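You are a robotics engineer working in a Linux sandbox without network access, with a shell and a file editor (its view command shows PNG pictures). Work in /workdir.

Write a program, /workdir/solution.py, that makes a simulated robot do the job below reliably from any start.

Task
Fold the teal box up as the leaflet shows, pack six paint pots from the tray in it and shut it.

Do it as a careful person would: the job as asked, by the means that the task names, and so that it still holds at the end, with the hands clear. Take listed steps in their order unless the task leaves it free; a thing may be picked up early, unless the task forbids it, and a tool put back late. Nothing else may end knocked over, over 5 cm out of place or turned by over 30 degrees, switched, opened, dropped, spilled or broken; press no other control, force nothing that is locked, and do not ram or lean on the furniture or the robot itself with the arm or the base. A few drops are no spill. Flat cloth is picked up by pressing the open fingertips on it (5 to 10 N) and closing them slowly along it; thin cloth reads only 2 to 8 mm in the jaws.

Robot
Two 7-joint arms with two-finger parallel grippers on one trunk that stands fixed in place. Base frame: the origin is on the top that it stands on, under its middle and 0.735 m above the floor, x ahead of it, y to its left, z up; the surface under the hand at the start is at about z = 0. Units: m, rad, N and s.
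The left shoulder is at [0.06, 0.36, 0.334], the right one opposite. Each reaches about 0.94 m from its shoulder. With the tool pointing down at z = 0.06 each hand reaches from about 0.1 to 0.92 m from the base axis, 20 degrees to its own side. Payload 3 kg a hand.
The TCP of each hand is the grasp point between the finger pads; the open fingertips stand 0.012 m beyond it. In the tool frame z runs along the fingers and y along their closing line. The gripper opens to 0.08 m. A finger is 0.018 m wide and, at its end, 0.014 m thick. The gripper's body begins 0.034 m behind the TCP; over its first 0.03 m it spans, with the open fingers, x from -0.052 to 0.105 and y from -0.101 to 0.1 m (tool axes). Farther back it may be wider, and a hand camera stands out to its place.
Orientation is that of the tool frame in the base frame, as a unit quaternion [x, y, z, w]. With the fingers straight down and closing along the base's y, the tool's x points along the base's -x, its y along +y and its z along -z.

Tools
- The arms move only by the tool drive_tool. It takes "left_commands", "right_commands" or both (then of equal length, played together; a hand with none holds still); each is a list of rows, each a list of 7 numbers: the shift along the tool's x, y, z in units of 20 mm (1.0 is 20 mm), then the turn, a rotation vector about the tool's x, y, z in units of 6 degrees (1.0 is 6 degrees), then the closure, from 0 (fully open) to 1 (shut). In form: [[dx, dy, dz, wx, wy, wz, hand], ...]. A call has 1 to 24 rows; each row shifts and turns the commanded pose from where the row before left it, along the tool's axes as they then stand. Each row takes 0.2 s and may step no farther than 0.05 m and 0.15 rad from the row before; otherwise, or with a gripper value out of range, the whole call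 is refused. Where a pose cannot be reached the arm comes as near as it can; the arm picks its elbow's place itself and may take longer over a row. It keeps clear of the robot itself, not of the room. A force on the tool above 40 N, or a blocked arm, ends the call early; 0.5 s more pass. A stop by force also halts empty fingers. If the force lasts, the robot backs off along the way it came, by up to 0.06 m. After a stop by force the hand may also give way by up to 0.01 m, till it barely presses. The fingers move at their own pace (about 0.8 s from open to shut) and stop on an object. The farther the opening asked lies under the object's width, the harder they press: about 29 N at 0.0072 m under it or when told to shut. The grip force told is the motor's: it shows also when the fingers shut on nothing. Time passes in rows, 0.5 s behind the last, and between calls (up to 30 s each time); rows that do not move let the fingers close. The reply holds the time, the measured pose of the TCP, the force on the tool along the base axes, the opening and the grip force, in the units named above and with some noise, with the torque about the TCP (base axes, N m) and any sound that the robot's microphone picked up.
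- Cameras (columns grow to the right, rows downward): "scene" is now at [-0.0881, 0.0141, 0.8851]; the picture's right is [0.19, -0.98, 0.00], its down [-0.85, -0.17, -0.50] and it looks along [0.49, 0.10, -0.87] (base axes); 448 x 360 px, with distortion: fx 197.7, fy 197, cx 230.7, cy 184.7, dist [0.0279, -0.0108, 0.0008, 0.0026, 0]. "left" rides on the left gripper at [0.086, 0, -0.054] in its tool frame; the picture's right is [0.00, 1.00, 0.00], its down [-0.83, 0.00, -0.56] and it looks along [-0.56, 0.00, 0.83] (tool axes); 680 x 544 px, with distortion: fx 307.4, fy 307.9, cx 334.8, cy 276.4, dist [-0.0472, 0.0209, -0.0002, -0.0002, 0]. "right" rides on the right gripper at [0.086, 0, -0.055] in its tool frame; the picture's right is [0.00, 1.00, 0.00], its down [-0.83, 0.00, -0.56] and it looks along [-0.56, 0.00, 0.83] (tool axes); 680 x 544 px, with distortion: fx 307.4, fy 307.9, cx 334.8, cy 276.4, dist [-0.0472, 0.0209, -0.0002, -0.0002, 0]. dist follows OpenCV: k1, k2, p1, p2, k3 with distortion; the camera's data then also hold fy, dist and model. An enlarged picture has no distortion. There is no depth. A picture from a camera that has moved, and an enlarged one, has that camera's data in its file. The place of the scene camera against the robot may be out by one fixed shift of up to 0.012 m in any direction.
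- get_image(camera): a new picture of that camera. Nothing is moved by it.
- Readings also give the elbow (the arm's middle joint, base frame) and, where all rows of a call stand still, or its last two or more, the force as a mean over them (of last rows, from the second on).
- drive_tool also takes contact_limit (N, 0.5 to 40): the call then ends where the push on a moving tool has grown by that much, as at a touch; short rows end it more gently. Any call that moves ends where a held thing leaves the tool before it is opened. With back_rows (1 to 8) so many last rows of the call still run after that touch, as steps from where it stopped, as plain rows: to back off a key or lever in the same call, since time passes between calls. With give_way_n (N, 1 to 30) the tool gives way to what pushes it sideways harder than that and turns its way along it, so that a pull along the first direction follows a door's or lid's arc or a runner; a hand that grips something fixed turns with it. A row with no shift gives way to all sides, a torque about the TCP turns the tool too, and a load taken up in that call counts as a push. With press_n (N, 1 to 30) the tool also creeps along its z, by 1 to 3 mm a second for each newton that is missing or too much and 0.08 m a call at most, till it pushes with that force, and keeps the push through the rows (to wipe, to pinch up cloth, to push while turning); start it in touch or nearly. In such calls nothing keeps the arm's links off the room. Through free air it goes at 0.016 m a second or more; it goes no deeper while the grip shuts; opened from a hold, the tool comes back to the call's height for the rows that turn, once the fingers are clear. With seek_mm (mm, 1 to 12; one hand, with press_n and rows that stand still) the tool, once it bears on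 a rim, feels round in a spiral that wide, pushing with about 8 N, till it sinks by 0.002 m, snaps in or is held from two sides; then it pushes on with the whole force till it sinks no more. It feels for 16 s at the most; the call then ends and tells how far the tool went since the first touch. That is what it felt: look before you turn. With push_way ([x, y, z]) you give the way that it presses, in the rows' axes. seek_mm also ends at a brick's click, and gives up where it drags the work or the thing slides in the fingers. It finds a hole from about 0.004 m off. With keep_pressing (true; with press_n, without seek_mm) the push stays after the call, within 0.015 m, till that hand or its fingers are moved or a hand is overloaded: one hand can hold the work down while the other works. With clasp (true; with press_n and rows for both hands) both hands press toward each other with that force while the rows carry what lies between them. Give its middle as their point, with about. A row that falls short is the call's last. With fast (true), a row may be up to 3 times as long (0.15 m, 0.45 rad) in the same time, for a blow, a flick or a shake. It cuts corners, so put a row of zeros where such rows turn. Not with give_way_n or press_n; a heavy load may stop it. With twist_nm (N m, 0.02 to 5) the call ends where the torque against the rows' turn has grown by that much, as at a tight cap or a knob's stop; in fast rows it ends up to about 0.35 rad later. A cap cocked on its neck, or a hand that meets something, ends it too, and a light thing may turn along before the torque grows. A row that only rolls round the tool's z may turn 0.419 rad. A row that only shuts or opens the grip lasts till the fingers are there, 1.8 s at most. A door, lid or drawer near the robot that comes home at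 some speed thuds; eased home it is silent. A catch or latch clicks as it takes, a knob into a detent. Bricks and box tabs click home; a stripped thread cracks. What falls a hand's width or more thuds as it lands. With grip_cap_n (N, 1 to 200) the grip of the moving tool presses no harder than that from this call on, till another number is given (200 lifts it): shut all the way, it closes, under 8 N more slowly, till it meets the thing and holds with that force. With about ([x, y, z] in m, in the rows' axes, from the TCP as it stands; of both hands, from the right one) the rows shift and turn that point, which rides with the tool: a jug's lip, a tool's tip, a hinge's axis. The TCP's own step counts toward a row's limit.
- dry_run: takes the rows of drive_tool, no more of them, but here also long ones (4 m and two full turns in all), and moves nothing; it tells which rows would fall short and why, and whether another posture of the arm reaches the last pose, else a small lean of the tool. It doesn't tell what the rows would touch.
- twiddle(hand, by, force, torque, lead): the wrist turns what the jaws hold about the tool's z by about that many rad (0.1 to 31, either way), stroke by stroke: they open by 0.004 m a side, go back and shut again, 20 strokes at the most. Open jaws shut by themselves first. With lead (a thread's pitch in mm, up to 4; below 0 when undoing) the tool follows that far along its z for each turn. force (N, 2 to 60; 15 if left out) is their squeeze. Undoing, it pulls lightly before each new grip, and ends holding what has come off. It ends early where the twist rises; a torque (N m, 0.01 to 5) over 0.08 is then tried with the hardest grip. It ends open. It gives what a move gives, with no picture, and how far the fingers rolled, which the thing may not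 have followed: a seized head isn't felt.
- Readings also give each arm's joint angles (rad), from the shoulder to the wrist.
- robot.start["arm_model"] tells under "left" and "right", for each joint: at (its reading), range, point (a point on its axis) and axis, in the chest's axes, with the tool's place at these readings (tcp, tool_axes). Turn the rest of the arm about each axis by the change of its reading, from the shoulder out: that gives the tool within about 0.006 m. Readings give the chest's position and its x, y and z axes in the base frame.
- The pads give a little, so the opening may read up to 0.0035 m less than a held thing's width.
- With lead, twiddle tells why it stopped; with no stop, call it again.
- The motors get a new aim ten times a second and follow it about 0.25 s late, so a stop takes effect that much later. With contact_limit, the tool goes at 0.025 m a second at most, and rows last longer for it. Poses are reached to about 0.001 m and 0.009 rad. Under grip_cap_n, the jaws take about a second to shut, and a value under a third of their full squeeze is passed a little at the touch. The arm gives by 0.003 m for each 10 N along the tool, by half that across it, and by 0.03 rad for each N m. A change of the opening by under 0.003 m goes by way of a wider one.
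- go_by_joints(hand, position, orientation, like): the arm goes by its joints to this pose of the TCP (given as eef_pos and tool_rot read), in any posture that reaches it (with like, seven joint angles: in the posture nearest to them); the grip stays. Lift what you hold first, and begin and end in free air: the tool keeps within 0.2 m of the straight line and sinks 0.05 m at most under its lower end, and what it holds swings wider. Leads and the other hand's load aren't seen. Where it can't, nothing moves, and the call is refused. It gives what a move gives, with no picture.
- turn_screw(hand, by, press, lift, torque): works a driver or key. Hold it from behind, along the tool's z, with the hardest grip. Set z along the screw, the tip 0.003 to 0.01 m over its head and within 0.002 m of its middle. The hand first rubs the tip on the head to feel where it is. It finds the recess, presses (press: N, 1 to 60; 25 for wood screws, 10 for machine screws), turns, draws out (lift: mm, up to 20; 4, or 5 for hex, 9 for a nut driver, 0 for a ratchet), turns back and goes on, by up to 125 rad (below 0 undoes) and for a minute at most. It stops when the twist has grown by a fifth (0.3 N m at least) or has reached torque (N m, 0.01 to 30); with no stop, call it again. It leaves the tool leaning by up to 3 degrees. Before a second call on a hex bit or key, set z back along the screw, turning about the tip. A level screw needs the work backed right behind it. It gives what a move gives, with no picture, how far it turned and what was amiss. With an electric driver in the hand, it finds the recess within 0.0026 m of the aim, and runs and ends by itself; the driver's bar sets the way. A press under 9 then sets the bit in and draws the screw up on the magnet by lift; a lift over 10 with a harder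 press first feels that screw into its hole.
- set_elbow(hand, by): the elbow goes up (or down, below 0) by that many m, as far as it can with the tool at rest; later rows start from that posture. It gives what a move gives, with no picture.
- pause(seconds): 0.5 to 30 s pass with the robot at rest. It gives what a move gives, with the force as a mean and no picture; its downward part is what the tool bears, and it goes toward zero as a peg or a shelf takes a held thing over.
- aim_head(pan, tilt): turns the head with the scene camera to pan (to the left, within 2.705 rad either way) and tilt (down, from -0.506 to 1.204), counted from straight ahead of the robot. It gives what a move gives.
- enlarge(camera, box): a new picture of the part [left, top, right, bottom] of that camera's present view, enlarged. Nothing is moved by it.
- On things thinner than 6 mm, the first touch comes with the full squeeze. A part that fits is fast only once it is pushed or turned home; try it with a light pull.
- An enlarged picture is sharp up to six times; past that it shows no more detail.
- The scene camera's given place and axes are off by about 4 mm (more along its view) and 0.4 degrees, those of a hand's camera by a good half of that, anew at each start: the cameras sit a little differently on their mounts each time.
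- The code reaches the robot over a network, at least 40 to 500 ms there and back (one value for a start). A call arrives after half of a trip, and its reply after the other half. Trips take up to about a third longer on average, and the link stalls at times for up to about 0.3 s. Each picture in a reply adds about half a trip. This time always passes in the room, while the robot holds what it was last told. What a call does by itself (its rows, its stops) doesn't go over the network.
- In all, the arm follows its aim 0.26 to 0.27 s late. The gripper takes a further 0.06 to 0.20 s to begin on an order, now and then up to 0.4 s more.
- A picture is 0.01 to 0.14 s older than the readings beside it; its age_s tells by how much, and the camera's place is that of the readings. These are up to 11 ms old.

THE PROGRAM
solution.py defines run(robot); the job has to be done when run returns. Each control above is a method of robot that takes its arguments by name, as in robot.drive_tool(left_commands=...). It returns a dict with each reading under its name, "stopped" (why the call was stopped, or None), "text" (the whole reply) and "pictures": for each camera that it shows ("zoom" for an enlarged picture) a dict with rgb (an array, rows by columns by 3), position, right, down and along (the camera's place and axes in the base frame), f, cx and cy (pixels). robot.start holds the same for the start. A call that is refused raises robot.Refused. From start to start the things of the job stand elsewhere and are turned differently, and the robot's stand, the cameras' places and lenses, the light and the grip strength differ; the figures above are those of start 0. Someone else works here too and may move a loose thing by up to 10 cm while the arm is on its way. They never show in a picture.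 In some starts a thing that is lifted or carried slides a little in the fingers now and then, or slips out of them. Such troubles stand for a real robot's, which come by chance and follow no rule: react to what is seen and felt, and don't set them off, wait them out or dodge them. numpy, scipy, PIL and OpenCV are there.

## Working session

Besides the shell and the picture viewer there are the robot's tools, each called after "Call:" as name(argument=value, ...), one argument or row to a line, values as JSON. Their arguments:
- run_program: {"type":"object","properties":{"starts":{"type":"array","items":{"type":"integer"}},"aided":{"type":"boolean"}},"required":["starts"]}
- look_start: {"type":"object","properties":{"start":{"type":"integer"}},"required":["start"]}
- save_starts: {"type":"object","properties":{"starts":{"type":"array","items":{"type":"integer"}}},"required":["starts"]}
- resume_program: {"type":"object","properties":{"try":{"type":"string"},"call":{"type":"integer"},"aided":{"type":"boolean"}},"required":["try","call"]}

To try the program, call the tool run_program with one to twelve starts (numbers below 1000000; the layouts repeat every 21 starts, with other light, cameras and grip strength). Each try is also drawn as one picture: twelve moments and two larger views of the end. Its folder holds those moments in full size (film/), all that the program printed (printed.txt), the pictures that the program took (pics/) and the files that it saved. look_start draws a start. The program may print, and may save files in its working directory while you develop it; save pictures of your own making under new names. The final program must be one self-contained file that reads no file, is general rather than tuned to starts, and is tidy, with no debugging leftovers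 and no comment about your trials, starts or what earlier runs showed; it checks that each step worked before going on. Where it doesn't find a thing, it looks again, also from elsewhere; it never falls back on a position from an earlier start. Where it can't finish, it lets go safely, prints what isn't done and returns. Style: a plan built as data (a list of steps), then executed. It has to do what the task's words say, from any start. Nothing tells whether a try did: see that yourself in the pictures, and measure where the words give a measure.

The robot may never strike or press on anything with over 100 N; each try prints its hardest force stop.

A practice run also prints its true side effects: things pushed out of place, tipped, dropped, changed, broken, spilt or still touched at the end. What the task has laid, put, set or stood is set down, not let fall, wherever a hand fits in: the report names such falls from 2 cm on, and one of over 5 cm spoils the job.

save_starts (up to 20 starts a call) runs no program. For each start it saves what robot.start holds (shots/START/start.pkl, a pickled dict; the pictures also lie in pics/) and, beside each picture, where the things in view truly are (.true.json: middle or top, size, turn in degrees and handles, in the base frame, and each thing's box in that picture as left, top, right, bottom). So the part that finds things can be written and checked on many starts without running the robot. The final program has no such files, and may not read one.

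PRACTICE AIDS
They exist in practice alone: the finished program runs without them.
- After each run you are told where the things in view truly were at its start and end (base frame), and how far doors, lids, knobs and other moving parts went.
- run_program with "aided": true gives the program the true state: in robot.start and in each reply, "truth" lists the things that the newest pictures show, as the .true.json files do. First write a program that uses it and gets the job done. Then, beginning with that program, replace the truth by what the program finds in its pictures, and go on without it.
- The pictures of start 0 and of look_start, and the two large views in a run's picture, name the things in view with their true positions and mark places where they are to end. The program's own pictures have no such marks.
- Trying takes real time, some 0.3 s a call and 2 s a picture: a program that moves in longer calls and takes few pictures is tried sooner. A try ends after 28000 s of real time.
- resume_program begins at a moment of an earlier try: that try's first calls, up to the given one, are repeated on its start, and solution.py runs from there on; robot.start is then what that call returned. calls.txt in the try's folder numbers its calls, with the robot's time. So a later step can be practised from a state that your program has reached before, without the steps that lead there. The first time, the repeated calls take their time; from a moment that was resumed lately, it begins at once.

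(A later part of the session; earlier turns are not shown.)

```bash
cd /workdir && head -240 src/80_job.py
```

```text
# ---------------------------------------------------------------- the job

HOLD_FORCE, DRAG_FORCE, LIGHT_FORCE, BRACE_FORCE = 25, 15, 15, 12
TRIES = 5
ARM_STIFFNESS = 2400                    # N/m
PRIED = 14                              # degrees from which a finger gets behind a panel
WORKBENCH = (0.18, -0.05, -130), (0.46, 0.34, 40)        # the range of places at which the box is worked on
HEAD = {"pan": 0.3, "tilt": 1.1}
SEARCH = {"leaflet": ((0.5, 0.1, -90), (0.22, 0.35, 45)),       # the middle and the spread of the places searched
          "tray": ((0.3, 0.05, 0), (0.3, 0.45, 90)), "box": ((0.25, 0.1, -40), (0.3, 0.35, 180))}
NEARBY = 0.11, 0.11, 40
BASE_AREA, FLAT_AREA = ((-68, -60), (68, 62)), ((-66, -170), (66, 258))


class Job:
    def __init__(self, robot):
        self.rig = Rig(robot)
        chest = np.array(robot.start["chest position"])
        self.arms = {hand: Arm(robot.start["arm_model"][hand], chest) for hand in HANDS}
        self.room = Room([arm.points[0] for arm in self.arms.values()])
        self.rng = np.random.default_rng(0)
        self.planner = Planner(self.arms, self.room, self.rng)
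        self.eyes, self.overview = Eyes(self.rng), None
        self.box = Box(*SEARCH["box"][0])
        self.holding, self.hover = None, None       # the hand that holds the card down, and the height it came from
        self.way_back = []                          # to where a pot in the jaws was taken

    def attempt(self, step):
        """Do a step; where it goes wrong, step back, look at everything anew and try again."""
        for tries in range(TRIES):
            self.planner.whim = 0.5 * tries
            try:
                if tries:
                    self.survey()
                getattr(self, step.action)(*step.args)
                return True
            except (Failed, self.rig.robot.Refused) as trouble:
                print(f"Trying to {step.title}: {trouble}")
        return False

    # ------------------------------------------------------------ getting the arms about

    def withdraw(self):
        """Let go of whatever the hands hold, a pot where it was taken, and bring both out of the way."""
        for hand in sorted(HANDS, key=lambda hand: hand == self.holding):
            if self.way_back and self.rig.squeezes(hand):
                self.rig.lift(hand, self.way_back[0].p[2])
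                self.rig.drive(hand, self.way_back[:1])
                self.rig.drive(hand, self.way_back[1:], contact_limit=5)
                self.rig.grip(hand, self.rig.opening(hand) + 12)
            elif CARD / 2 < self.rig.opening(hand) < 38:
                self.rig.grip(hand, min(4 * self.rig.opening(hand) + 12, 70), grip_cap_n=200)
            self.rig.lift(hand, 0.16 if self.overview else PARKED[hand][2])
        self.holding, self.way_back = None, []
        if not self.travel([(hand, self.planner.parked[hand], 0) for hand in HANDS]):
            raise Failed("the arms find no way back")

    def obstacles(self):
        return np.vstack([self.room.pot_points(), self.box.raised_points()])

    def routes(self, legs, direct):
        """Routes for a series of (hand, joints, gap), one arm moving at a time; None if one of them is blocked."""
        q, found = {hand: self.rig.joints(hand) for hand in HANDS}, []
        for hand, goal, gap in legs:
            if length(goal - q[hand]) < 0.02:
                continue
            route = self.planner.route(hand, q[hand], goal, q[OTHER[hand]], self.obstacles(),
                                       max(gap, self.rig.gap[hand]), direct)
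            if route is None:
                return None
            found += [(hand, via) for via in route]
            q[hand] = goal
        return found

    def travel(self, legs):
        """Bring one arm or both to their postures, with the other out of the way first if need be."""
        asides = [[]] + [[(hand, self.planner.parked[hand], 0)] for hand in HANDS if not self.holding]
        refusals = 0
        for aside, order in itertools.product([[]] + asides, itertools.permutations(legs)):
            moves = self.routes(aside + list(order), direct=not refusals) if refusals < 3 else None
            if moves is not None:
                if all(self.rig.swing(hand, self.arms[hand], q) for hand, q in moves):
                    return True
                refusals += 1
        return False

    def begin(self, *options):
        legs = [(option.hand, option.q[0], option.path.legs[0][0].gap) for option in options]
        idle = OTHER[options[0].hand]
        if len(options) == 1 and self.planner.berth(options[0], self.rig.joints(idle)) < 0.04:
            legs.insert(0, (idle, self.planner.parked[idle], 0))
        plans = {option.hand: self.box.placed(key_ways(option.path)) for option in options}
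        if not (self.travel(legs) and self.rig.reaches(plans)):
            return False
        for option in options:
            gap = option.path.legs[0][0].gap
            if gap != self.rig.gap[option.hand]:
                self.rig.grip(option.hand, gap)
        return True

    def let_go(self):
        if self.holding:
            hand, self.holding = self.holding, None
            self.rig.lift(hand, self.hover)

    def better_place(self, works, holds=()):
        """The nearby place for the box at which a move is easiest."""
        boxes = [self.box.moved(place) for place in self.rng.uniform(*WORKBENCH, (1000, 3))]
        boxes = sorted((box for box in boxes if self.room.card_distance(box.points()[::3]).min() > 0.012), key=self.box.gone)
        few = [[paths[i] for i in self.rng.permutation(len(paths))[:count]] for paths, count in ((works, 50), (holds, 250))]
        least, best = np.inf, None
        for box in boxes:
            effort = 4 * self.box.gone(box)
            if effort > least - 0.7:
                break
            cost = effort + next(self.planner.choices(box, *few), [np.inf])[0]
            if cost < least:
                least, best = cost, box.place
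        if best is None:
            raise Failed("the arms reach it nowhere")
        return best

    def take_up(self, works, holds=(), force=HOLD_FORCE):
        """Have one hand hold the card and the other stand at the start of a path. Gives that hand and the path's legs."""
        for _, *options in self.planner.choices(self.box, works, holds):
            if self.begin(*options):
                self.check_unmoved()
                if holds:
                    down = options[0].path.legs[0]
                    self.holding, self.hover = options[0].hand, down[0].p[2] * MM
                    self.follow(self.holding, down, rest=1)
                    self.rig.press(self.holding, force)
                return options[-1].hand, options[-1].path.legs
        return None

    def ready(self, works, holds, force=HOLD_FORCE):
        """Take up a move, with the box moved first if the arms cannot do it where it lies."""
        for attempt in range(3):
            if attempt:
                self.move_box(self.better_place(works, holds))
            taken = self.take_up(works, holds, force)
            if taken:
                return taken
        raise Failed("it is out of the arms' reach")

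    def follow(self, hand, ways, **options):
        self.rig.drive(hand, self.box.placed(ways), **options)

    def check_pinch(self, hand):
        if not CARD / 2 < self.rig.opening(hand) < 4 * CARD:
            raise Failed("the jaws do not hold the card")

    def check_fold(self, name, expected, least):
        self.let_go()
        self.box.folds[name] = expected
        self.look(name)
        if self.box.folds[name] < least:
            raise Failed(f"the {name} stands at only {self.box.folds[name]:.0f} degrees")

    # ------------------------------------------------------------ looking

    def view(self, camera, around=None):
        """A new view from a camera. The scene camera's can be enlarged around some points."""
        if around is None:
            picture = self.rig.robot.get_image(camera=camera)["pictures"][camera]
        else:
            picture = self.rig.robot.enlarge(camera=camera, box=self.overview.frame(around))["pictures"]["zoom"]
        joints, gaps = ({hand: read(hand) for hand in HANDS} for read in (self.rig.joints, self.rig.opening))
        return View(camera, picture, self.eyes.mounts, self.planner.hiders(joints, gaps, camera))

    def views(self, *clouds):
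        """Each set of points from the scene camera, and all from the hands that are near them."""
        near = [hand for hand in HANDS if length(np.vstack(clouds) - self.rig.pose(hand)[0]).min() < 0.26]
        return [self.view("scene", cloud) for cloud in clouds] + [self.view(hand) for hand in near]

    def hover_over(self, spot, hand, closing):
        choices = self.planner.choices(self.box, view_paths(self.box.local(spot), closing), hands=[hand])
        return any(self.begin(option) for _, option in choices)

    def vantages(self, *clouds):
        """Views of some sets of points: as the arms stand, then with them out of the way, then with a hand above."""
        yield self.views(*clouds)
        self.withdraw()
        yield self.views(*clouds)
        for closing, cloud, hand in itertools.product((90, 270), clouds, HANDS):
            if self.hover_over(cloud.mean(0), hand, closing):
                yield self.views(*clouds)

    def survey(self):
        self.withdraw()
        self.rig.take(self.rig.robot.aim_head(**HEAD))
        self.overview = self.view("scene")
        for name in PLATES:
            place, seen, _ = self.eyes.find_plate(name, self.overview, *SEARCH[name])
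            if seen < 0.25:
                raise Failed(f"the {name} cannot be made out")
            setattr(self.room, name, place)
        self.look(around=TABLE_CORNERS, spread=SEARCH["box"][1])
        self.look_at_pots(anew=True)

    def calibrate(self, *closings):
        """Views of the blank from several sides show how each camera really sits on its mount."""
        for hand, closing in itertools.product(HANDS, closings):
            if self.hover_over(self.box.world(50 * Y), hand, closing):
                self.look()
        self.survey()

    def believe(self, fit, *folds):
        if fit.sure(folds):
            self.box = fit.sighting.box
            self.eyes.learn(fit)
        return fit.sure(folds)

    def look(self, *folds, around=None, spread=NEARBY):
        """Measure where the box lies, and for certain how some of its folds stand."""
        for views in self.vantages(self.box.points() if around is None else around):
            if self.believe(self.eyes.find_box(self.box, views, spread, folds), *folds):
                return
        raise Failed("the box cannot be made out")

    def see_pots(self, views, believed):
        """The pots in some views, and those believed to stand elsewhere. False if they do not add up."""
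        lids = [(length(lid - view.position) ** 2 / view.position[2], lid) for view in views for lid in find_lids(view)]
        lids = [lid for _, lid in sorted(lids, key=lambda pair: pair[0]) if self.room.leaflet_distance(lid) > 0]
        for pots in (distinct(lids), distinct(lids + believed)):
            if len(pots) == POTS:
                self.room.pots = pots
                return True
        return False

    def look_at_pots(self, anew=False):
        tray = SQUARE * 0.2 + self.room.tray * (1, 1, 0)
        seen = []
        for views in self.vantages(tray, self.box.world(SQUARE * 120)):
            seen += views
            if self.see_pots(seen, [] if anew else self.room.pots):
                return
        raise Failed("not all pots are to be seen standing")
```

```bash
cd /workdir && tail -n +241 src/80_job.py; cat src/90_plan.py
```

```text
    def check_unmoved(self):
        """As far as can be seen from here, nothing has been moved while the arms were on their way."""
        planned, self.overview = self.box, self.view("scene")
        fit = self.eyes.find_box(planned, self.views(planned.points()), NEARBY)
        self.believe(fit)
        if fit.sighting.box.gone(planned) > 0.015 and fit.doubt < 0.005 or fit.sighting.score < -10:
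            raise Failed("the box is not where it was")
        for name in PLATES:
            _, there, here = self.eyes.find_plate(name, self.overview, getattr(self.room, name), NEARBY)
            if there > max(here + 0.15, 0.25):
                raise Failed(f"the {name} is not where it was")

    # ------------------------------------------------------------ moving the box

    def bring(self, *place):
        self.move_box(self.room.settle(self.box.moved(place)))

    def move_box(self, goal):
        for _ in range(16):
            if self.box.gone(self.box.moved(goal)) < 0.015:
                return
            boxes = [self.box.moved(place) for place in self.room.slide(self.box, goal)]
            if not any(move(boxes[:count]) for count in (None, 7, 4, 2) for move in (self.carry, self.drag)):
                raise Failed("neither hand can move the box")
            self.look()
        raise Failed("the box does not follow the hand")

    def drag(self, boxes):
        gone = np.cumsum([a.gone(b) for a, b in zip(boxes, boxes[1:])])
        boxes = boxes[:2 + np.searchsorted(gone, 0.9 * gone[-1] / np.ceil(gone[-1] / 0.17))]
        taken = self.take_up(drag_paths(boxes, self.rng))
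        if taken:
            hand, (down, along, leave) = taken
            self.follow(hand, down, rest=1)
            self.rig.press(hand, DRAG_FORCE)
            self.follow(hand, along, may_stop=True, press_n=DRAG_FORCE, push_way=self.rig.downward(hand))
            self.box = min(boxes, key=lambda box: length(box.world(down[-1].p) - self.rig.pose(hand)[0]))
            self.rig.lift(hand, leave[0].p[2] * MM)
        return taken

    def carry(self, boxes):
        paths = carry_paths(boxes)
        taken = paths and self.take_up(paths)
        if taken:
            self.lead(taken[0], *taken[1])
            self.box = boxes[-1]
        return taken

    def lead(self, hand, down, along, leave):
        """Pinch the card, take it along some ways and let it go."""
        self.follow(hand, down)
        self.rig.grip(hand, 0)
        self.check_pinch(hand)
        self.follow(hand, along, rest=1)
        self.check_pinch(hand)
        self.rig.grip(hand, leave[0].gap)
        self.follow(hand, leave)

    # ------------------------------------------------------------ folding

    def skim(self, hand, way):
        """Go down to just over the table in ever smaller steps, by what the arm reads."""
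        for _ in range(4):
            miss = self.rig.pose(hand)[0][2] - way.p[2] * MM
            if -0.2 * MM < miss < 0.55 * MM:
                break
            self.rig.shift(hand, -0.8 * miss * UP, way.speed, rest=1)

    def pry(self, name, area):
        holds = hold_paths(area, [{name: 35}, {name: 65}], self.rng)
        hand, (down, low, bite, lift, leave) = self.ready(pry_paths(name), holds)
        self.follow(hand, down, rest=1)
        self.skim(hand, *low)
        self.follow(hand, bite, rest=2)
        self.follow(hand, lift + leave)
        self.check_fold(name, spring_back(55), PRIED)

    def fold_up(self, name, to, pry_area, sweep_area):
        if self.box.folds.get(name, 0) < PRIED:
            self.pry(name, pry_area)
        holds = hold_paths(sweep_area, [{name: a} for a in np.linspace(self.box.folds[name], to, 6)], self.rng)
        hand, (down, fold, back, leave) = self.ready(sweep_paths(self.box, name, to), holds)
        self.follow(hand, down + fold, rest=2)
        self.follow(hand, back + leave)
        self.check_fold(name, spring_back(to), spring_back(to) - 10)

    def turn_ear(self, name):
        holds = hold_paths(FLAT_AREA, [{name: a} for a in range(0, 151, 30)], self.rng)
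        hand, legs = self.ready(ear_paths(self.box, name), holds)
        self.lead(hand, *legs)
        self.check_fold(name, spring_back(EAR_TURN), 55)

    def raise_front(self):
        holds = hold_paths(((-50, 0), (50, 55)), [rolled(91, 10, 58)], self.rng)
        hand, (down, push, leave) = self.ready(front_paths(), holds)
        self.follow(hand, down + push, rest=2)
        self.follow(hand, leave)
        self.box.folds["inner wall"] = spring_back(65)
        self.check_fold("front wall", spring_back(91), 35)

    def roll_in(self):
        hand, (down, over, leave) = self.ready(roll_paths(), brace_paths(self.box), BRACE_FORCE)
        self.rig.heard = ""
        self.follow(hand, down + over[:-1])
        self.follow(hand, over[-1:], rest=5, may_stop=True)
        self.rig.gap[self.holding] = 47
        for squeeze in (12, 16, 9, 20, 12, 16, 9, 12):
            if "click" not in self.rig.heard:
                self.rig.press(self.holding, BRACE_FORCE)
                self.seat_tabs(hand, squeeze)
        latched = "click" in self.rig.heard
        self.rig.grip(hand, 36 if latched else 70, grip_cap_n=200)
        self.rig.lift(hand, leave[0].p[2] * MM)
        if not latched:
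            raise Failed("the tabs did not click into their slots")
        self.box.folds.update({name: 90 for name in PANELS if "side" in name or "front" in name}, **rolled(90, 88, 92))
        self.check_fold("front wall", 90, 80)

    def seat_tabs(self, hand, squeeze):
        """The jaws lightly squeeze the tabs over their slots, and the palm presses the wall down until they drop in."""
        inward = self.box.axes[:, 1]
        self.rig.bear(hand, [24] * 4, None, (20 - self.rig.opening(hand)) / 2 * MM * inward)
        self.rig.bear(hand, [24] * 7, None, (27.5 * MM - self.rig.pose(hand)[0][2]) * UP)
        self.rig.bear(hand, [0] * 10, None, -5 * MM * inward, grip_cap_n=squeeze)
        for newtons in (8, 8, 14, 20, 25, 30, 30):
            ease = np.clip((self.rig.force(hand) @ inward + 1) / ARM_STIFFNESS, -3 * MM, 3 * MM)
            self.rig.bear(hand, [0] * 8, newtons, ease * inward)
        self.rig.bear(hand, [18] * 6, 28)
        self.rig.bear(hand, [18] * 6, 2)

    def clamp_ear(self, name):
        hand, (down, fold, leave) = self.ready(clamp_paths(name), hold_paths(BASE_AREA, AS_IT_IS, self.rng), LIGHT_FORCE)
        self.follow(hand, down + fold, rest=3)
        self.follow(hand, leave)
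        self.check_fold(name, spring_back(170), 80)

    def raise_lid(self):
        holds = hold_paths(((-65, RIM_Y), (65, RIM_Y)), AS_IT_IS, self.rng, RIM_HEIGHT)
        hand, legs = self.ready(raise_paths(), holds, LIGHT_FORCE)
        self.lead(hand, *legs)
        self.check_fold("back wall", 22, 12)

    # ------------------------------------------------------------ packing and shutting

    def pack(self, count):
        """Put pots into the box until so many are seen in it."""
        for _ in range(2 * POTS):
            self.look_at_pots(anew=count == POTS)
            packed = [self.box.local(pot) for pot in self.room.pots if self.box.holds(pot)]
            if len(packed) >= count:
                return
            self.pack_one(next_spot(packed, self.rng))
            self.look()
        raise Failed("the pots do not stay in the box")

    def pack_one(self, spot):
        """Put a pot on a spot in the box. If no hand can, move a pot on the tray or else the box, so that one can."""
        goal, bearings = np.append(spot[:2], CARD + POT_HEIGHT), (spot[2], spot[2] + 180)
        loose = sorted((pot for pot in self.room.pots if not self.box.holds(pot)), key=lambda pot: length(pot - self.box.origin))
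        if any(self.transfer(pot, goal, bearings) for pot in loose):
            return
        handy = self.room.handy_spot(self.box.origin, loose[0])
        if length(handy - loose[0]) < 0.03:
            self.move_box(self.better_place(pot_paths(goal, goal, bearings)))
        elif not self.transfer(loose[0], self.box.local(handy), range(0, 360, 90), (0, -14, 14, -27, 27)):
            raise Failed("no pot is within reach")

    def transfer(self, pot, goal, *manner):
        choices = self.planner.choices(self.box, pot_paths(self.box.local(pot), goal, *manner), spare=pot)
        option = next((option for _, option in choices if self.begin(option)), None)
        if not option:
            return False
        hand, (down, across, settle, leave) = option.hand, option.path.legs
        down = self.box.placed(down + across[:1])
        self.check_unmoved()
        others = [other for other in self.room.pots if other is not pot]
        seen = self.see_pots([self.view(hand)], others)
        shift = min((other - pot for other in self.room.pots), key=length)
        if not seen or length(shift) > 0.012:
            raise Failed("a pot is not where it was")
        hover, low, lifted = (way._replace(p=way.p + shift) for way in down)
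        self.rig.drive(hand, [hover, low], rest=1)
        self.way_back = [way._replace(gap=0) for way in (lifted, low)]
        self.rig.grip(hand, 0)
        for ways in ([lifted], self.box.placed(across[1:-1])):
            self.check_pot(hand)
            self.rig.drive(hand, [way._replace(gap=0) for way in ways])
        self.check_pot(hand)
        self.check_unmoved()
        self.follow(hand, [across[-1]._replace(gap=0)])
        self.follow(hand, [settle[0]._replace(gap=0)], contact_limit=5)
        self.rig.grip(hand, POT_RELEASE)
        self.way_back = []
        self.follow(hand, leave)
        self.room.pots = others
        return True

    def check_pot(self, hand):
        if abs(self.rig.opening(hand) - 2 * POT_RADIUS) > 6:
            raise Failed("the jaws do not hold the pot")

    def shut(self):
        hand, (down, over, tuck, shut, leave) = self.ready(shut_paths(self.box), steady_paths(self.rng), BRACE_FORCE)
        self.follow(hand, down + over)
        for way in tuck:
            self.follow(hand, [way])
        self.holding = None
        self.rig.shift(OTHER[hand], 0.012 * UP)
        self.rig.shift(OTHER[hand], -0.04 * self.rig.aim[OTHER[hand]][1][:, 2])
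        self.follow(hand, shut, rest=1)
        self.rig.lift(hand, leave[0].p[2] * MM)
        self.box.folds.update({"back wall": 90, "lid flap": 90})
        self.check_fold("lid", 90, 84)

    def finish(self):
        self.withdraw()
        self.check_fold("lid", 90, 84)


# ---------------------------------------------------------------- the plan

Step = namedtuple("Step", "title action args", defaults=((),))

PLAN = [
    Step("find the box, the pots and the leaflet", "survey"),
    Step("measure the blank from close by", "calibrate", (90, 270)),
    Step("bring the blank within reach of both hands", "bring", (0.30, 0.19, -15)),
    Step("measure the blank from several sides", "calibrate", (0, 90, 180, 270)),
    Step("fold up the left side", "fold_up", ("left side", 142, ((-55, -35), (30, 35)), ((-20, -62), (65, 62)))),
    Step("fold up the right side", "fold_up", ("right side", 142, ((-30, -35), (55, 35)), ((-60, -62), (20, 62)))),
    Step("turn in the left front ear", "turn_ear", ("left front ear",)),
    Step("turn in the right front ear", "turn_ear", ("right front ear",)),
    Step("bring the back ears and the front within reach", "bring", (0.355, 0.20, -2)),
    Step("turn in the left back ear", "turn_ear", ("left back ear",)),
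    Step("turn in the right back ear", "turn_ear", ("right back ear",)),
    Step("lift the edge of the inner wall", "pry", ("inner wall", ((-40, -40), (40, 120)))),
    Step("raise the front wall", "raise_front"),
    Step("roll the inner wall over the ears and click its tabs in", "roll_in"),
    Step("bring the lid within reach", "bring", (0.225, 0.095, -42)),
    Step("fold up the right wing", "fold_up", ("right lid wing", 170, *[((-60, 150), (20, 250))] * 2)),
    Step("fold up the left wing", "fold_up", ("left lid wing", 170, *[((-20, 150), (60, 250))] * 2)),
    Step("fold up the flap", "fold_up", ("lid flap", 115, *[((-45, 135), (45, 225))] * 2)),
    Step("bring the box between the arms", "bring", (0.37, 0.12, -2)),
    Step("crease the left back ear", "clamp_ear", ("left back ear",)),
    Step("crease the right back ear", "clamp_ear", ("right back ear",)),
    Step("raise the back wall", "raise_lid"),
    *(Step(f"pack pot {count}", "pack", (count,)) for count in range(1, POTS + 1)),
    Step("shut the lid", "shut"),
    Step("take the hands away and see that the box stays shut", "finish"),
]


def run(robot):
    job = Job(robot)
    for index, step in enumerate(PLAN):
        if not job.attempt(step):
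            job.attempt(Step("let go", "withdraw"))
            print("Not done:", "; ".join(step.title for step in PLAN[index:]))
            return
    print("The box is folded, packed and shut.")
```

```bash
cd /workdir && cat dev/harness.py dev/mk.py dev/mock.py dev/lg.sh dev/ff.sh dev/ed.py dev/mockall.sh; ls my/mock; grep -l -E "Traceback" my/mock/*.txt; grep -c -E "BETTER|NO ROUTE" my/mock/*.txt
```

```text
# ---- dev harness
import pickle,os,time,traceback
np.set_printoptions(suppress=True,precision=3,linewidth=200)
MOM=False; _LOG=None; T0=time.time()
def log(*a):
    global _LOG
    if _LOG is None: _LOG=open('log.txt','w')
    print(*a,file=_LOG,flush=True)
SHORT={n:''.join(w[0] for w in n.split()).upper() for n in PANELS}; SHORT.update({'lid':'LID','lid flap':'FLAP'})
class Spy:
    def __init__(s,robot,start): s.r=robot; s.start=start; s.Refused=robot.Refused; s.n=N0; s.job=None
    def __getattr__(s,name):
        def call(**kw):
            s.n+=1; j=s.job
            try: r=getattr(s.r,name)(**kw)
            except s.Refused as e:
                pickle.dump((s.n,name,kw,str(e)),open('rec.pkl','ab')); log(s.n,'REFUSED',name,e); s.n-=1; raise
            pickle.dump((s.n,name,kw,{k:v for k,v in r.items() if k!='pictures'}),open('rec.pkl','ab'))
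            if 'truth' in r and j: j.eat(r['truth'])
            if r.get('pictures') and j: j.npics+=1
            if name=='dry_run' and 'short' in r['text']: log('   DRY',r['text'][:200])
            if name in('drive_tool','go_by_joints') and j and j.box:
                h=kw.get('hand') or ('left' if 'left_commands' in kw else 'right'); B=j.box.axes
                f=lambda h:np.round(np.array(r.get(h+'_mean force',r[h+'_force']))@B,1)
                ex=[l for l in r['text'].split('\n') if not l.startswith(('time','left_','right_','chest','head','left joints','right joints','stops so'))]
                if name=='go_by_joints': log('%d t%.0f %s swing dq=%.2f'%(s.n,r['time'],h[0],abs(np.array(r[h+'_joint angles'])-kw['like']).max()),*ex)
                else: log('%d t%.0f %s'%(s.n,r['time'],h[0]),np.round(j.box.local(np.array(r[h+'_eef_pos'])),1),'F',f(h),'M',np.round(np.array(r.get(h+'_mean moment',r[h+'_moment']))@B,2) if MOM else '','o%.1f'%(r[h+'_opening']*1000),'h%.0f'%f(OTHER[h])[2],*ex)
            return r
        return call
class TruthJob(Job):
    true=None; step=-1; npics=0; tpots=[]
    def __init__(s,robot):
        st=dict(robot.start)
        if 'arm_model' not in st: st['arm_model']=MODEL
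        if 'left_eef_pos' not in st: st.update(robot.pause(seconds=0.5))
        global STATE,N0
        if STATES: _,N0,STATE=min(STATES,key=lambda x:abs(x[0]-st['time']))
        s.spy=Spy(robot,st); super().__init__(s.spy); s.spy.job=s; s.shown={}
        if STATE:
            s.box=Box(*STATE['place'],STATE['folds']); s.room.leaflet=np.array(STATE['leaflet']); s.room.tray=np.array(STATE['tray']); s.room.pots=[np.array(p) for p in STATE['pots']]
            if 'mounts' in STATE: s.eyes.mounts=np.array(STATE['mounts']); s.eyes.knowledge=np.array(STATE['knowledge'])
            s.overview=s.view('scene')
        find=s.eyes.find_box
        def find_box(box,views,spread,changed=()):
            pickle.dump(dict(call=s.spy.n,step=s.step,place=box.place,folds=box.folds,views=[v.rec for v in views],spread=spread,changed=changed,mounts=s.eyes.mounts,knowledge=s.eyes.knowledge,true=s.true and (s.true.place,dict(s.true.folds))),open('looks.pkl','ab'))
            return find(box,views,spread,changed)
        s.eyes.find_box=find_box
    def eat(s,T):
        T=T or []; got=False
        for t in T:
            if t['name']=='teal box': s.true=Box(*t['centre'][:2],t['yaw'],s.true.folds if s.true else {}); s.tilt=t['tilt']; got=True
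            if t['name']=='paint pot':
                p=np.r_[t['centre'][:2],t['foot_top_z'][1]]; s.tpots=[q for q in s.tpots if length(q-p)>0.03]+[p]
                if t['tilt']>5: log('POT TILT %s %s'%(t['centre'],t['tilt']))
        for t in T:
            if s.true and t['name'][9:] in PANELS and 'now' in t: s.true.folds[t['name'][9:]]=t['now']
        if got:
            F=s.true.frames(); A=[np.zeros(3)]; B=[s.true.origin]; p0=s.true.place
            for n,t in {t['name'][9:]:t for t in T if 'pivot' in t and t['name'][9:] in PANELS}.items():
                h=PANELS[n].hinge*((109.25/84,1,1) if 'ear' in n else 1); a=F[n][0]@h+F[n][1]
                if length((s.true.world(a)-t['pivot'])[:2])<0.004: A.append(a); B.append(t['pivot'])
            s.true=s.true.moved(optimize.least_squares(lambda p:np.r_[(Box(*p).world(A)-B)[:,:2].ravel()/MM,p[2]-p0[2]],p0,x_scale=[MM,MM,1]).x)
    def view(s,camera,around=None):
        v=super().view(camera,around); v.rec=(camera,s.npics-1,{h:s.rig.joints(h) for h in HANDS},{h:s.rig.opening(h) for h in HANDS}); return v
    def believe(s,fit,*folds):
        ok=super().believe(fit,*folds); g=fit.sighting; b=g.box; t=s.true; out=[]
        for n in FOLDS:
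            a=b.folds[n]; e=a-t.folds.get(n,0) if t else 0
            if abs(a-s.shown.get(n,0))>3 or abs(e)>6 or n in folds: out.append('%s=%.0f'%(SHORT[n],a)+('(%+.0f)'%e if abs(e)>2 else '')); s.shown[n]=a
        log('    V%d'%s.spy.n,'' if ok else 'UNSURE','a%.2f n%d d%.1f'%(g.agreement,len(g.met),fit.doubt/MM),np.round(b.place*(1000,1000,1)),'e%s'%np.round([*t.local(b.origin)[:2],wrap(b.place[2]-t.place[2])],1) if t else '',*out,'tilt%d'%s.tilt if t and s.tilt else '')
        return ok
    def see_pots(s,views,believed):
        ok=super().see_pots(views,believed)
        log('    pots',ok,np.round(s.box.local(np.array(s.room.pots).reshape(-1,3))[:,:2]).astype(int).tolist(),np.round([min(length((p-q)[:2]) for q in s.tpots)/MM for p in s.room.pots],1) if s.tpots else '')
        return ok
    def begin(s,*options):
        for o in options:
            w=o.path.legs[:2][-1][0]; R=w.R
            log('  opt %s c%.2f p%s cam%.0f lean%s gap%d'%(o.hand[0],o.cost,np.round(w.p[:2]),bearing(R[:,0]),np.round(np.degrees(-R[:2,2])),w.gap))
        ok=super().begin(*options)
        if not ok: log('  NOBEGIN')
        return ok
    def better_place(s,*a):
        log('  BETTER?'); p=super().better_place(*a); log('  BETTER',p); return p
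    def mark(s,tag):
        log('==',tag,'call',s.spy.n,'real %.0f cpu %.0f'%(time.time()-T0,time.process_time()))
        with open('states.txt','a') as f: print(repr((s.spy.n,dict(place=s.box.place.tolist(),folds={k:float(v) for k,v in s.box.folds.items()},leaflet=s.room.leaflet.tolist(),tray=s.room.tray.tolist(),pots=[p.tolist() for p in s.room.pots],mounts=s.eyes.mounts.tolist(),knowledge=s.eyes.knowledge.tolist()))),file=f)
    def steps(s,a,b=None):
        for s.step,st in list(enumerate(PLAN))[a:b]:
            if not s.attempt(st): log('GAVE UP'); s.attempt(Step('let go','withdraw')); return
            s.mark('%d %s'%(s.step,st.title))
    def park(s): s.let_go(); assert s.travel([(h,s.planner.parked[h],0) for h in HANDS])
_print=print
def print(*a,**k):
    if not k: log('!!',*a)
    _print(*a,**k)
def run(robot):
    try: main(TruthJob(robot))
    except Exception: log(traceback.format_exc()[-500:])
# usage: mk.py exp.py [run call]...
import sys,glob,pickle,os
os.chdir('/workdir')
s=''.join(open(f).read() for f in sorted(glob.glob('src/*.py')))
states=[]
for run,n0 in zip(sys.argv[2::2],sys.argv[3::2]):
    d=glob.glob('runs/'+run)[0]; n0=int(n0); S=dict(eval(l) for l in open(d+'/states.txt')); fh=open(d+'/rec.pkl','rb')
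    while 1:
        try: n,name,kw,r=pickle.load(fh)
        except EOFError: break
        if n>n0: break
        if isinstance(r,dict) and 'left_eef_pos' in r: t=r['time']
    states.append((t+3,n0,S[min(S,key=lambda k:abs(k-n0))])); print(run,n0,t)
s+='\nMODEL=%r\nSTATES=%r\nSTATE=None\nN0=0\n'%(pickle.load(open('shots/0/start.pkl','rb'))['arm_model'],states)
s+=open('dev/truthroom.py').read()+open('dev/harness.py').read()+open(sys.argv[1]).read()
compile(s,'solution','exec'); open('solution.py','w').write(s)
exec(open('/workdir/dev/env.py').read())
class Fake:
    class Refused(Exception): pass
    def __init__(s,i):
        s.start=start(i); s.arms={h:Arm(s.start['arm_model'][h],np.array([0,0,0.334])) for h in HANDS}
        s.q={h:np.array(s.start[h+'_joint angles']) for h in HANDS}; s.o={h:0.08 for h in HANDS}; s.t=0; s.n=0
        s.aim={h:[a[0] for a in s.arms[h].tool_pose(s.q[h][None])] for h in HANDS}
    def reply(s):
        r=dict(stopped=None,text='',time=s.t,heard='click'); s.n+=1
        for h in HANDS:
            p,R=s.aim[h]; r.update({h+'_eef_pos':p,h+'_tool_rot':Rotation.from_matrix(R).as_quat(),h+'_joint angles':s.q[h],h+'_opening':s.o[h],h+'_force':[0,0,0],h+'_grip_force':0})
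        return r
    def drive_tool(s,**kw):
        for h in HANDS:
            rows=kw.get(h+'_commands',[]); assert len(rows)<=24
            for i,r in enumerate(rows):
                p,R=s.aim[h]; assert length(np.array(r[:3]))<=2.5 and length(np.array(r[3:6]))<1.43
                s.aim[h]=p,R=p+R@r[:3]*0.02,R@Rotation.from_rotvec(np.array(r[3:6])*6,degrees=True).as_matrix(); s.o[h]=0.08*(1-r[6]); s.t+=0.2
                if i%3==2 or i==len(rows)-1:
                    s.q[h]=s.arms[h].follow(s.q[h][None],p[None],R[None])[0]; assert np.isfinite(s.q[h]).all()
                    if s.arms[h].slack(s.q[h])<-0.02: print('LIMIT',h,s.q[h]); Q=s.arms[h].postures(p[None],R[None])[0]; s.q[h]=Q[np.argmin(length(Q-s.q[h]))]
        s.t+=0.8; return s.reply()
    def dry_run(s,**kw):
        assert all(len(v)<=24 for v in kw.values()); return dict(text="")
    def go_by_joints(s,hand,position,orientation,like):
        s.t+=1.3+abs(s.q[hand]-like).max(); s.q[hand]=np.array(like); s.aim[hand]=np.array(position),Rotation.from_quat(orientation).as_matrix(); return s.reply()
class MockJob(Job):
    quiet=False
    def __init__(s,i):
        s.fake=Fake(i); super().__init__(s.fake); T=things(i); fill_room(s.room,T); t=[t for t in T if t['name']=='teal box'][0]; s.box=Box(*t['centre'][:2],t['yaw']); s.t0=time.time()
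    def look(s,*a,**k): pass
    check_unmoved=check_pinch=check_pot=look
    def see_pots(s,*a): return True
    def view(s,*a): pass
    def look_at_pots(s,anew=0): s.room.pots+=s.new; s.new=[]
    new=[]
    def transfer(s,pot,goal,*a):
        ok=super().transfer(pot,goal,*a)
        if ok: s.new=[s.box.world(goal)]
        return ok
    def survey(s): s.withdraw(); s.overview=True
    def better_place(s,*a):
        p=super().better_place(*a); print('   BETTER',p); return p
    def drag(s,b): r=super().drag(b); print('   drag' if r else ' x',end=''); return r
    def carry(s,b): r=super().carry(b); print('   carry' if r else '',end=''); return r
    def steps(s,a,b=None):
        for k,st in list(enumerate(PLAN))[a:b]: getattr(s,st.action)(*st.args); s.mark('%d %s'%(k,st.title))
    def mark(s,tag): print('==',tag,'t=%.0f calls %d cpu %.0f'%(s.fake.t,s.fake.n,time.time()-s.t0),s.box.place,flush=True)
    def begin(s,*options):
        out=[]
        for o in options:
            w=o.path.legs[:2][-1][0]; R=w.R
            out.append(' %s c%.2f p%s cam%.0f lean%s gap%d'%(o.hand[0],o.cost,np.round(w.p[:2]),bearing(R[:,0]),np.round(np.degrees(-R[:2,2])),w.gap))
        ok=super().begin(*options)
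        if not s.quiet: print(*out,'' if ok else 'NO ROUTE')
        return ok
    def rise(s):
        for h in HANDS:
            p,R=s.rig.aim[h]
            if p[2]<0.31: s.rig.shift(h,(0.31-p[2])*UP)
        s.park()
    def park(s): s.let_go(); assert s.travel([(h,s.planner.parked[h],0) for h in HANDS])
log=print
if __name__=='__main__' and len(sys.argv)>2:
    exec(open(sys.argv[1]).read()); j=MockJob(int(sys.argv[2]))
    if len(sys.argv)>3:
        S=dict(eval(l) for l in open(glob.glob('runs/'+sys.argv[3]+'*')[0]+'/states.txt')); st=S[min(S,key=lambda k:abs(k-int(sys.argv[4])))]
        j.rise(); j.box=Box(*st['place'],st['folds']); j.room.pots=[np.array(p) for p in st['pots']]
    main(j)
#!/bin/bash
cd /workdir; d=$(ls -d runs/${1}* | tail -1); echo $d $(date +%T); cat $d/log.txt | grep -v 'swing dq=0.0[0-9]$' | grep -v '^ *[~^]*$' | grep -v '^ *T$' | sed "s/  */ /g; s/\[ /[/g; s/ \]/]/g; s/'//g; s/\. / /g; s/\.\]/]/g" | cut -c1-260
#!/bin/bash
# lines before each failure: ff.sh RUN [before] [max]
/workdir/dev/lg.sh $1 | grep -m ${3:-1} -B ${2:-10} '^!!' | sed 's/ M o/ o/; s/(the readings are from after the stop); the commanded pose is now the measured one//' | cut -c1-170
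import os; os.chdir('/workdir')
def sub(p,a,b):
    import glob
    p=glob.glob('src/'+p+'*')[0] if p[0].isdigit() else p
    s=open(p).read(); assert s.count(a)==1,(p,a,s.count(a)); open(p,'w').write(s.replace(a,b))
def between(p,a,b,new):
    import glob
    p=glob.glob('src/'+p+'*')[0] if p[0].isdigit() else p
    s=open(p).read(); i=s.index(a); k=s.index(b,i) if b else len(s); open(p,'w').write(s[:i]+new+s[k:])
#!/bin/bash
cd /workdir; mkdir -p my/mock; export OMP_NUM_THREADS=1 OPENBLAS_NUM_THREADS=1
echo "$@" | tr ' ' '\n' | xargs -P 2 -I{} sh -c 'python3 dev/mock.py dev/full.py {} > my/mock/{}.txt 2>&1'
0.txt
1.txt
10.txt
11.txt
12.txt
13.txt
14.txt
15.txt
16.txt
17.txt
18.txt
19.txt
2.txt
3.txt
4.txt
5.txt
6.txt
7.txt
8.txt
9.txt
my/mock/12.txt
my/mock/5.txt
my/mock/6.txt
my/mock/0.txt:4
my/mock/1.txt:5
my/mock/10.txt:7
my/mock/11.txt:0
my/mock/12.txt:5
my/mock/13.txt:7
my/mock/14.txt:0
my/mock/15.txt:0
my/mock/16.txt:3
my/mock/17.txt:1
my/mock/18.txt:2
my/mock/19.txt:0
my/mock/2.txt:8
my/mock/3.txt:7
my/mock/4.txt:0
my/mock/5.txt:0
my/mock/6.txt:4
my/mock/7.txt:1
my/mock/8.txt:0
my/mock/9.txt:0
```

```bash
cd /workdir && pgrep -af mock; for i in 0 1 2 3 5 6 7 10 12 13 16 17 18; do echo "--- $i"; grep -E -A1 "BETTER|NO ROUTE|Error|Failed" my/mock/$i.txt | grep -v '^--' | cut -c1-150 | head -16; done; tail -qn1 my/mock/*.txt | cut -c1-100
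```

```text
--- 0
   BETTER [  0.182   0.232 -45.689]
 r c0.00 p[75. 35.] cam89 lean[-0. -0.] gap0 
   BETTER [  0.216   0.174 -47.492]
 r c0.01 p[90. 28.] cam90 lean[-0. -0.] gap0 
   BETTER [ 0.307  0.125 10.444]
 r c0.02 p[-34. -73.] cam-179 lean[-0. -0.] gap0 
   BETTER [ 0.299  0.113 -4.484]
 r c0.02 p[84. 27.] cam-91 lean[-0. -0.] gap0 
--- 1
   BETTER [ 0.322  0.261 -1.03 ]
 r c0.21 p[-83. -27.] cam91 lean[-0. -0.] gap0 
   BETTER [ 0.309  0.138 -9.228]
 r c0.04 p[ 37. -68.] cam2 lean[-0. -0.] gap0 
   BETTER [  0.312   0.177 -28.516]
 r c0.02 p[-85. -24.] cam-92 lean[-0. -0.] gap0 
   BETTER [0.297 0.125 5.158]
 l c0.01 p[ 28. -74.] cam-179 lean[-0. -0.] gap0 
   BETTER [ 0.324  0.186 -7.783]
 r c0.01 p[-29. -68.] cam-1 lean[-0. -0.] gap0 
--- 2
   BETTER [ 0.323  0.275 -3.286]
 r c0.25 p[-83. -28.] cam91 lean[  0. -18.] gap0 
   BETTER [  0.279   0.154 -15.619]
 r c0.03 p[84. 40.] cam-88 lean[-0. -0.] gap0 
 r c0.21 p[-45. 154.] cam-141 lean[-9.  5.] gap0  l c0.75 p[135. 227.] cam-87 lean[14. 21.] gap0 NO ROUTE
 r c0.32 p[-43. 178.] cam-135 lean[ -3. -18.] gap0  l c1.10 p[129. 221.] cam-3 lean[14. 21.] gap0 
   BETTER [  0.249   0.188 -42.593]
 r c0.03 p[ 80. -31.] cam-92 lean[-0. -0.] gap0 
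   BETTER [  0.305   0.134 -21.094]
 r c0.02 p[-35. -72.] cam-1 lean[-0. -0.] gap0 
   BETTER [  0.278   0.166 -20.023]
 r c0.01 p[ 27. -72.] cam-180 lean[-0. -0.] gap0 
 r c1.59 p[  38. -285.] cam70 lean[3. 9.] gap38 NO ROUTE
 r c1.64 p[  37. -285.] cam-90 lean[ 0. 10.] gap38 
   BETTER [  0.352   0.163 -15.915]
 r c0.76 p[  6. -71.] cam-180 lean[-0. -0.] gap0 
--- 3
   BETTER [ 0.319  0.308 -4.629]
 r c1.11 p[-84. -25.] cam91 lean[  0. -18.] gap0 
   BETTER [ 0.299  0.173 -2.403]
 r c0.01 p[-89.  -2.] cam-90 lean[-0. -0.] gap0 
   BETTER [  0.259   0.197 -17.877]
 r c0.02 p[82. 11.] cam-88 lean[-0. -0.] gap0 
 r c0.10 p[-30. 156.] cam-115 lean[-0.  1.] gap0  l c0.47 p[135. 227.] cam93 lean[14. 21.] gap0 NO ROUTE
 r c0.29 p[ -4. 151.] cam-95 lean[-12.   3.] gap0  l c0.50 p[135. 227.] cam93 lean[14. 21.] gap0 NO ROUTE
 r c0.66 p[-47. 141.] cam100 lean[ 21. -17.] gap80  l c1.51 p[133. 229.] cam43 lean[-0. 21.] gap0 
   BETTER [  0.263   0.137 -20.669]
 r c0.01 p[86. 25.] cam-90 lean[-0. -0.] gap0 
   BETTER [ 0.293  0.139 -4.563]
 r c0.00 p[-37. -72.] cam-0 lean[-0. -0.] gap0 
--- 5
AssertionError
--- 6
   BETTER [ 0.306  0.212 -1.825]
 r c0.02 p[-88. -29.] cam-90 lean[-0. -0.] gap0 
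   BETTER [  0.191   0.093 -62.707]
 r c0.04 p[83. 26.] cam88 lean[-0. -0.] gap0 
   BETTER [  0.188   0.12  -48.9  ]
 r c0.03 p[ 82. -27.] cam91 lean[-0. -0.] gap0 
    p=super().better_place(*a); print('   BETTER',p); return p
  File "/workdir/src/80_job.py", line 122, in better_place
    raise Failed("the arms reach it nowhere")
Failed: the arms reach it nowhere
--- 7
   BETTER [0.393 0.228 7.527]
 r c0.01 p[-82. -22.] cam-89 lean[-0. -0.] gap0 
--- 10
   BETTER [0.289 0.287 6.137]
 r c0.47 p[-84. -28.] cam92 lean[  1. -18.] gap0 
   BETTER [ 0.292  0.21  -1.106]
 r c0.02 p[-89. -29.] cam-90 lean[-0. -0.] gap0 
   BETTER [  0.264   0.153 -11.394]
 r c0.03 p[85. 38.] cam-88 lean[-0. -0.] gap0 
   BETTER [  0.285   0.169 -18.569]
 r c0.01 p[-29. -71.] cam-1 lean[-0. -0.] gap0 
 r c0.02 p[-36. 136.] cam-79 lean[0. 0.] gap0  l c0.54 p[ 18. 334.] cam-0 lean[-15.  -0.] gap0 NO ROUTE
 r c0.05 p[-36. 136.] cam-79 lean[0. 0.] gap0  l c0.54 p[ 18. 334.] cam180 lean[-15.  -0.] gap0 
   BETTER [0.289 0.099 8.529]
 r c0.01 p[ -4. -75.] cam-179 lean[-0. -0.] gap0 
   BETTER [0.323 0.084 4.744]
 r c0.01 p[  2. -75.] cam-0 lean[-0. -0.] gap0 
--- 12
   BETTER [  0.252   0.253 -22.226]
 r c0.09 p[92. 66.] cam-145 lean[-6. -4.] gap80 
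   BETTER [  0.276   0.202 -16.44 ]
 r c0.02 p[87. 28.] cam-90 lean[-0. -0.] gap0 
   BETTER [  0.184   0.126 -29.368]
 r c0.01 p[80. -1.] cam-89 lean[-0. -0.] gap0 
   BETTER [  0.216   0.207 -49.659]
 r c0.03 p[83.  5.] cam-92 lean[-0. -0.] gap0 
    p=super().better_place(*a); print('   BETTER',p); return p
  File "/workdir/src/80_job.py", line 122, in better_place
    raise Failed("the arms reach it nowhere")
Failed: the arms reach it nowhere
--- 13
   BETTER [  0.273   0.338 -12.241]
 r c0.04 p[ 63. -12.] cam76 lean[-2. -7.] gap80 
   BETTER [ 0.308  0.235 -9.581]
 r c0.61 p[ 89. -36.] cam-90 lean[-0. -0.] gap0 
   BETTER [  0.286   0.198 -23.866]
 r c0.01 p[ 86. -19.] cam91 lean[-0. -0.] gap0 
 r c0.11 p[-24. 118.] cam-143 lean[-7.  5.] gap80  l c0.58 p[135. 227.] cam93 lean[14. 21.] gap0 NO ROUTE
 r c0.47 p[-51. 148.] cam-90 lean[ 18. -21.] gap80  l c0.34 p[133. 228.] cam90 lean[-0. 21.] gap0 
   BETTER [  0.26    0.155 -31.598]
 r c0.01 p[ 29. -78.] cam179 lean[-0. -0.] gap0 
   BETTER [ 0.227  0.118 -2.239]
 r c0.03 p[ 22. -75.] cam-180 lean[-0. -0.] gap0 
   BETTER [ 0.329  0.154 -6.707]
 r c0.03 p[ 38. -70.] cam180 lean[-0. -0.] gap0 
--- 16
   BETTER [0.37  0.257 3.747]
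 r c0.50 p[  10. -123.] cam-117 lean[-3. -6.] gap80 
   BETTER [0.33  0.311 7.422]
 r c0.25 p[-87. -30.] cam90 lean[  0. -18.] gap0 
   BETTER [  0.2     0.228 -57.085]
 r c0.02 p[77. 28.] cam89 lean[-0. -0.] gap0 
--- 17
   BETTER [ 0.308  0.071 -1.961]
 l c0.00 p[ 25. -77.] cam-0 lean[-0. -0.] gap0 
--- 18
   BETTER [0.368 0.258 1.31 ]
 r c0.02 p[-83. -26.] cam-90 lean[-0. -0.] gap0 
   BETTER [ 0.321  0.144 -4.976]
 r c0.00 p[-34. -71.] cam-0 lean[-0. -0.] gap0 
== 29 take the hands away and see that the box stays shut t=958 calls 441 cpu 245 [ 0.299  0.113 -4.
== 29 take the hands away and see that the box stays shut t=980 calls 449 cpu 291 [ 0.324  0.186 -7.
== 29 take the hands away and see that the box stays shut t=981 calls 456 cpu 182 [0.323 0.084 4.744
== 29 take the hands away and see that the box stays shut t=871 calls 406 cpu 72 [ 0.37  0.12 -2.  ]
Failed: the arms reach it nowhere
== 29 take the hands away and see that the box stays shut t=1029 calls 468 cpu 219 [ 0.329  0.154 -6
== 29 take the hands away and see that the box stays shut t=884 calls 413 cpu 148 [ 0.37  0.12 -2.  
== 29 take the hands away and see that the box stays shut t=923 calls 416 cpu 150 [ 0.37  0.12 -2.  
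== 29 take the hands away and see that the box stays shut t=944 calls 436 cpu 220 [ 0.37  0.12 -2.  
== 29 take the hands away and see that the box stays shut t=938 calls 422 cpu 217 [ 0.308  0.071 -1.
== 29 take the hands away and see that the box stays shut t=968 calls 440 cpu 150 [ 0.321  0.144 -4.
== 29 take the hands away and see that the box stays shut t=890 calls 409 cpu 91 [ 0.37  0.12 -2.  ]
== 29 take the hands away and see that the box stays shut t=970 calls 456 cpu 499 [  0.352   0.163 -
== 29 take the hands away and see that the box stays shut t=1015 calls 473 cpu 347 [ 0.293  0.139 -4
== 29 take the hands away and see that the box stays shut t=911 calls 415 cpu 110 [ 0.37  0.12 -2.  
AssertionError
Failed: the arms reach it nowhere
== 29 take the hands away and see that the box stays shut t=949 calls 430 cpu 174 [0.393 0.228 7.527
== 29 take the hands away and see that the box stays shut t=941 calls 421 cpu 88 [ 0.37  0.12 -2.  ]
== 29 take the hands away and see that the box stays shut t=894 calls 410 cpu 79 [ 0.37  0.12 -2.  ]
```

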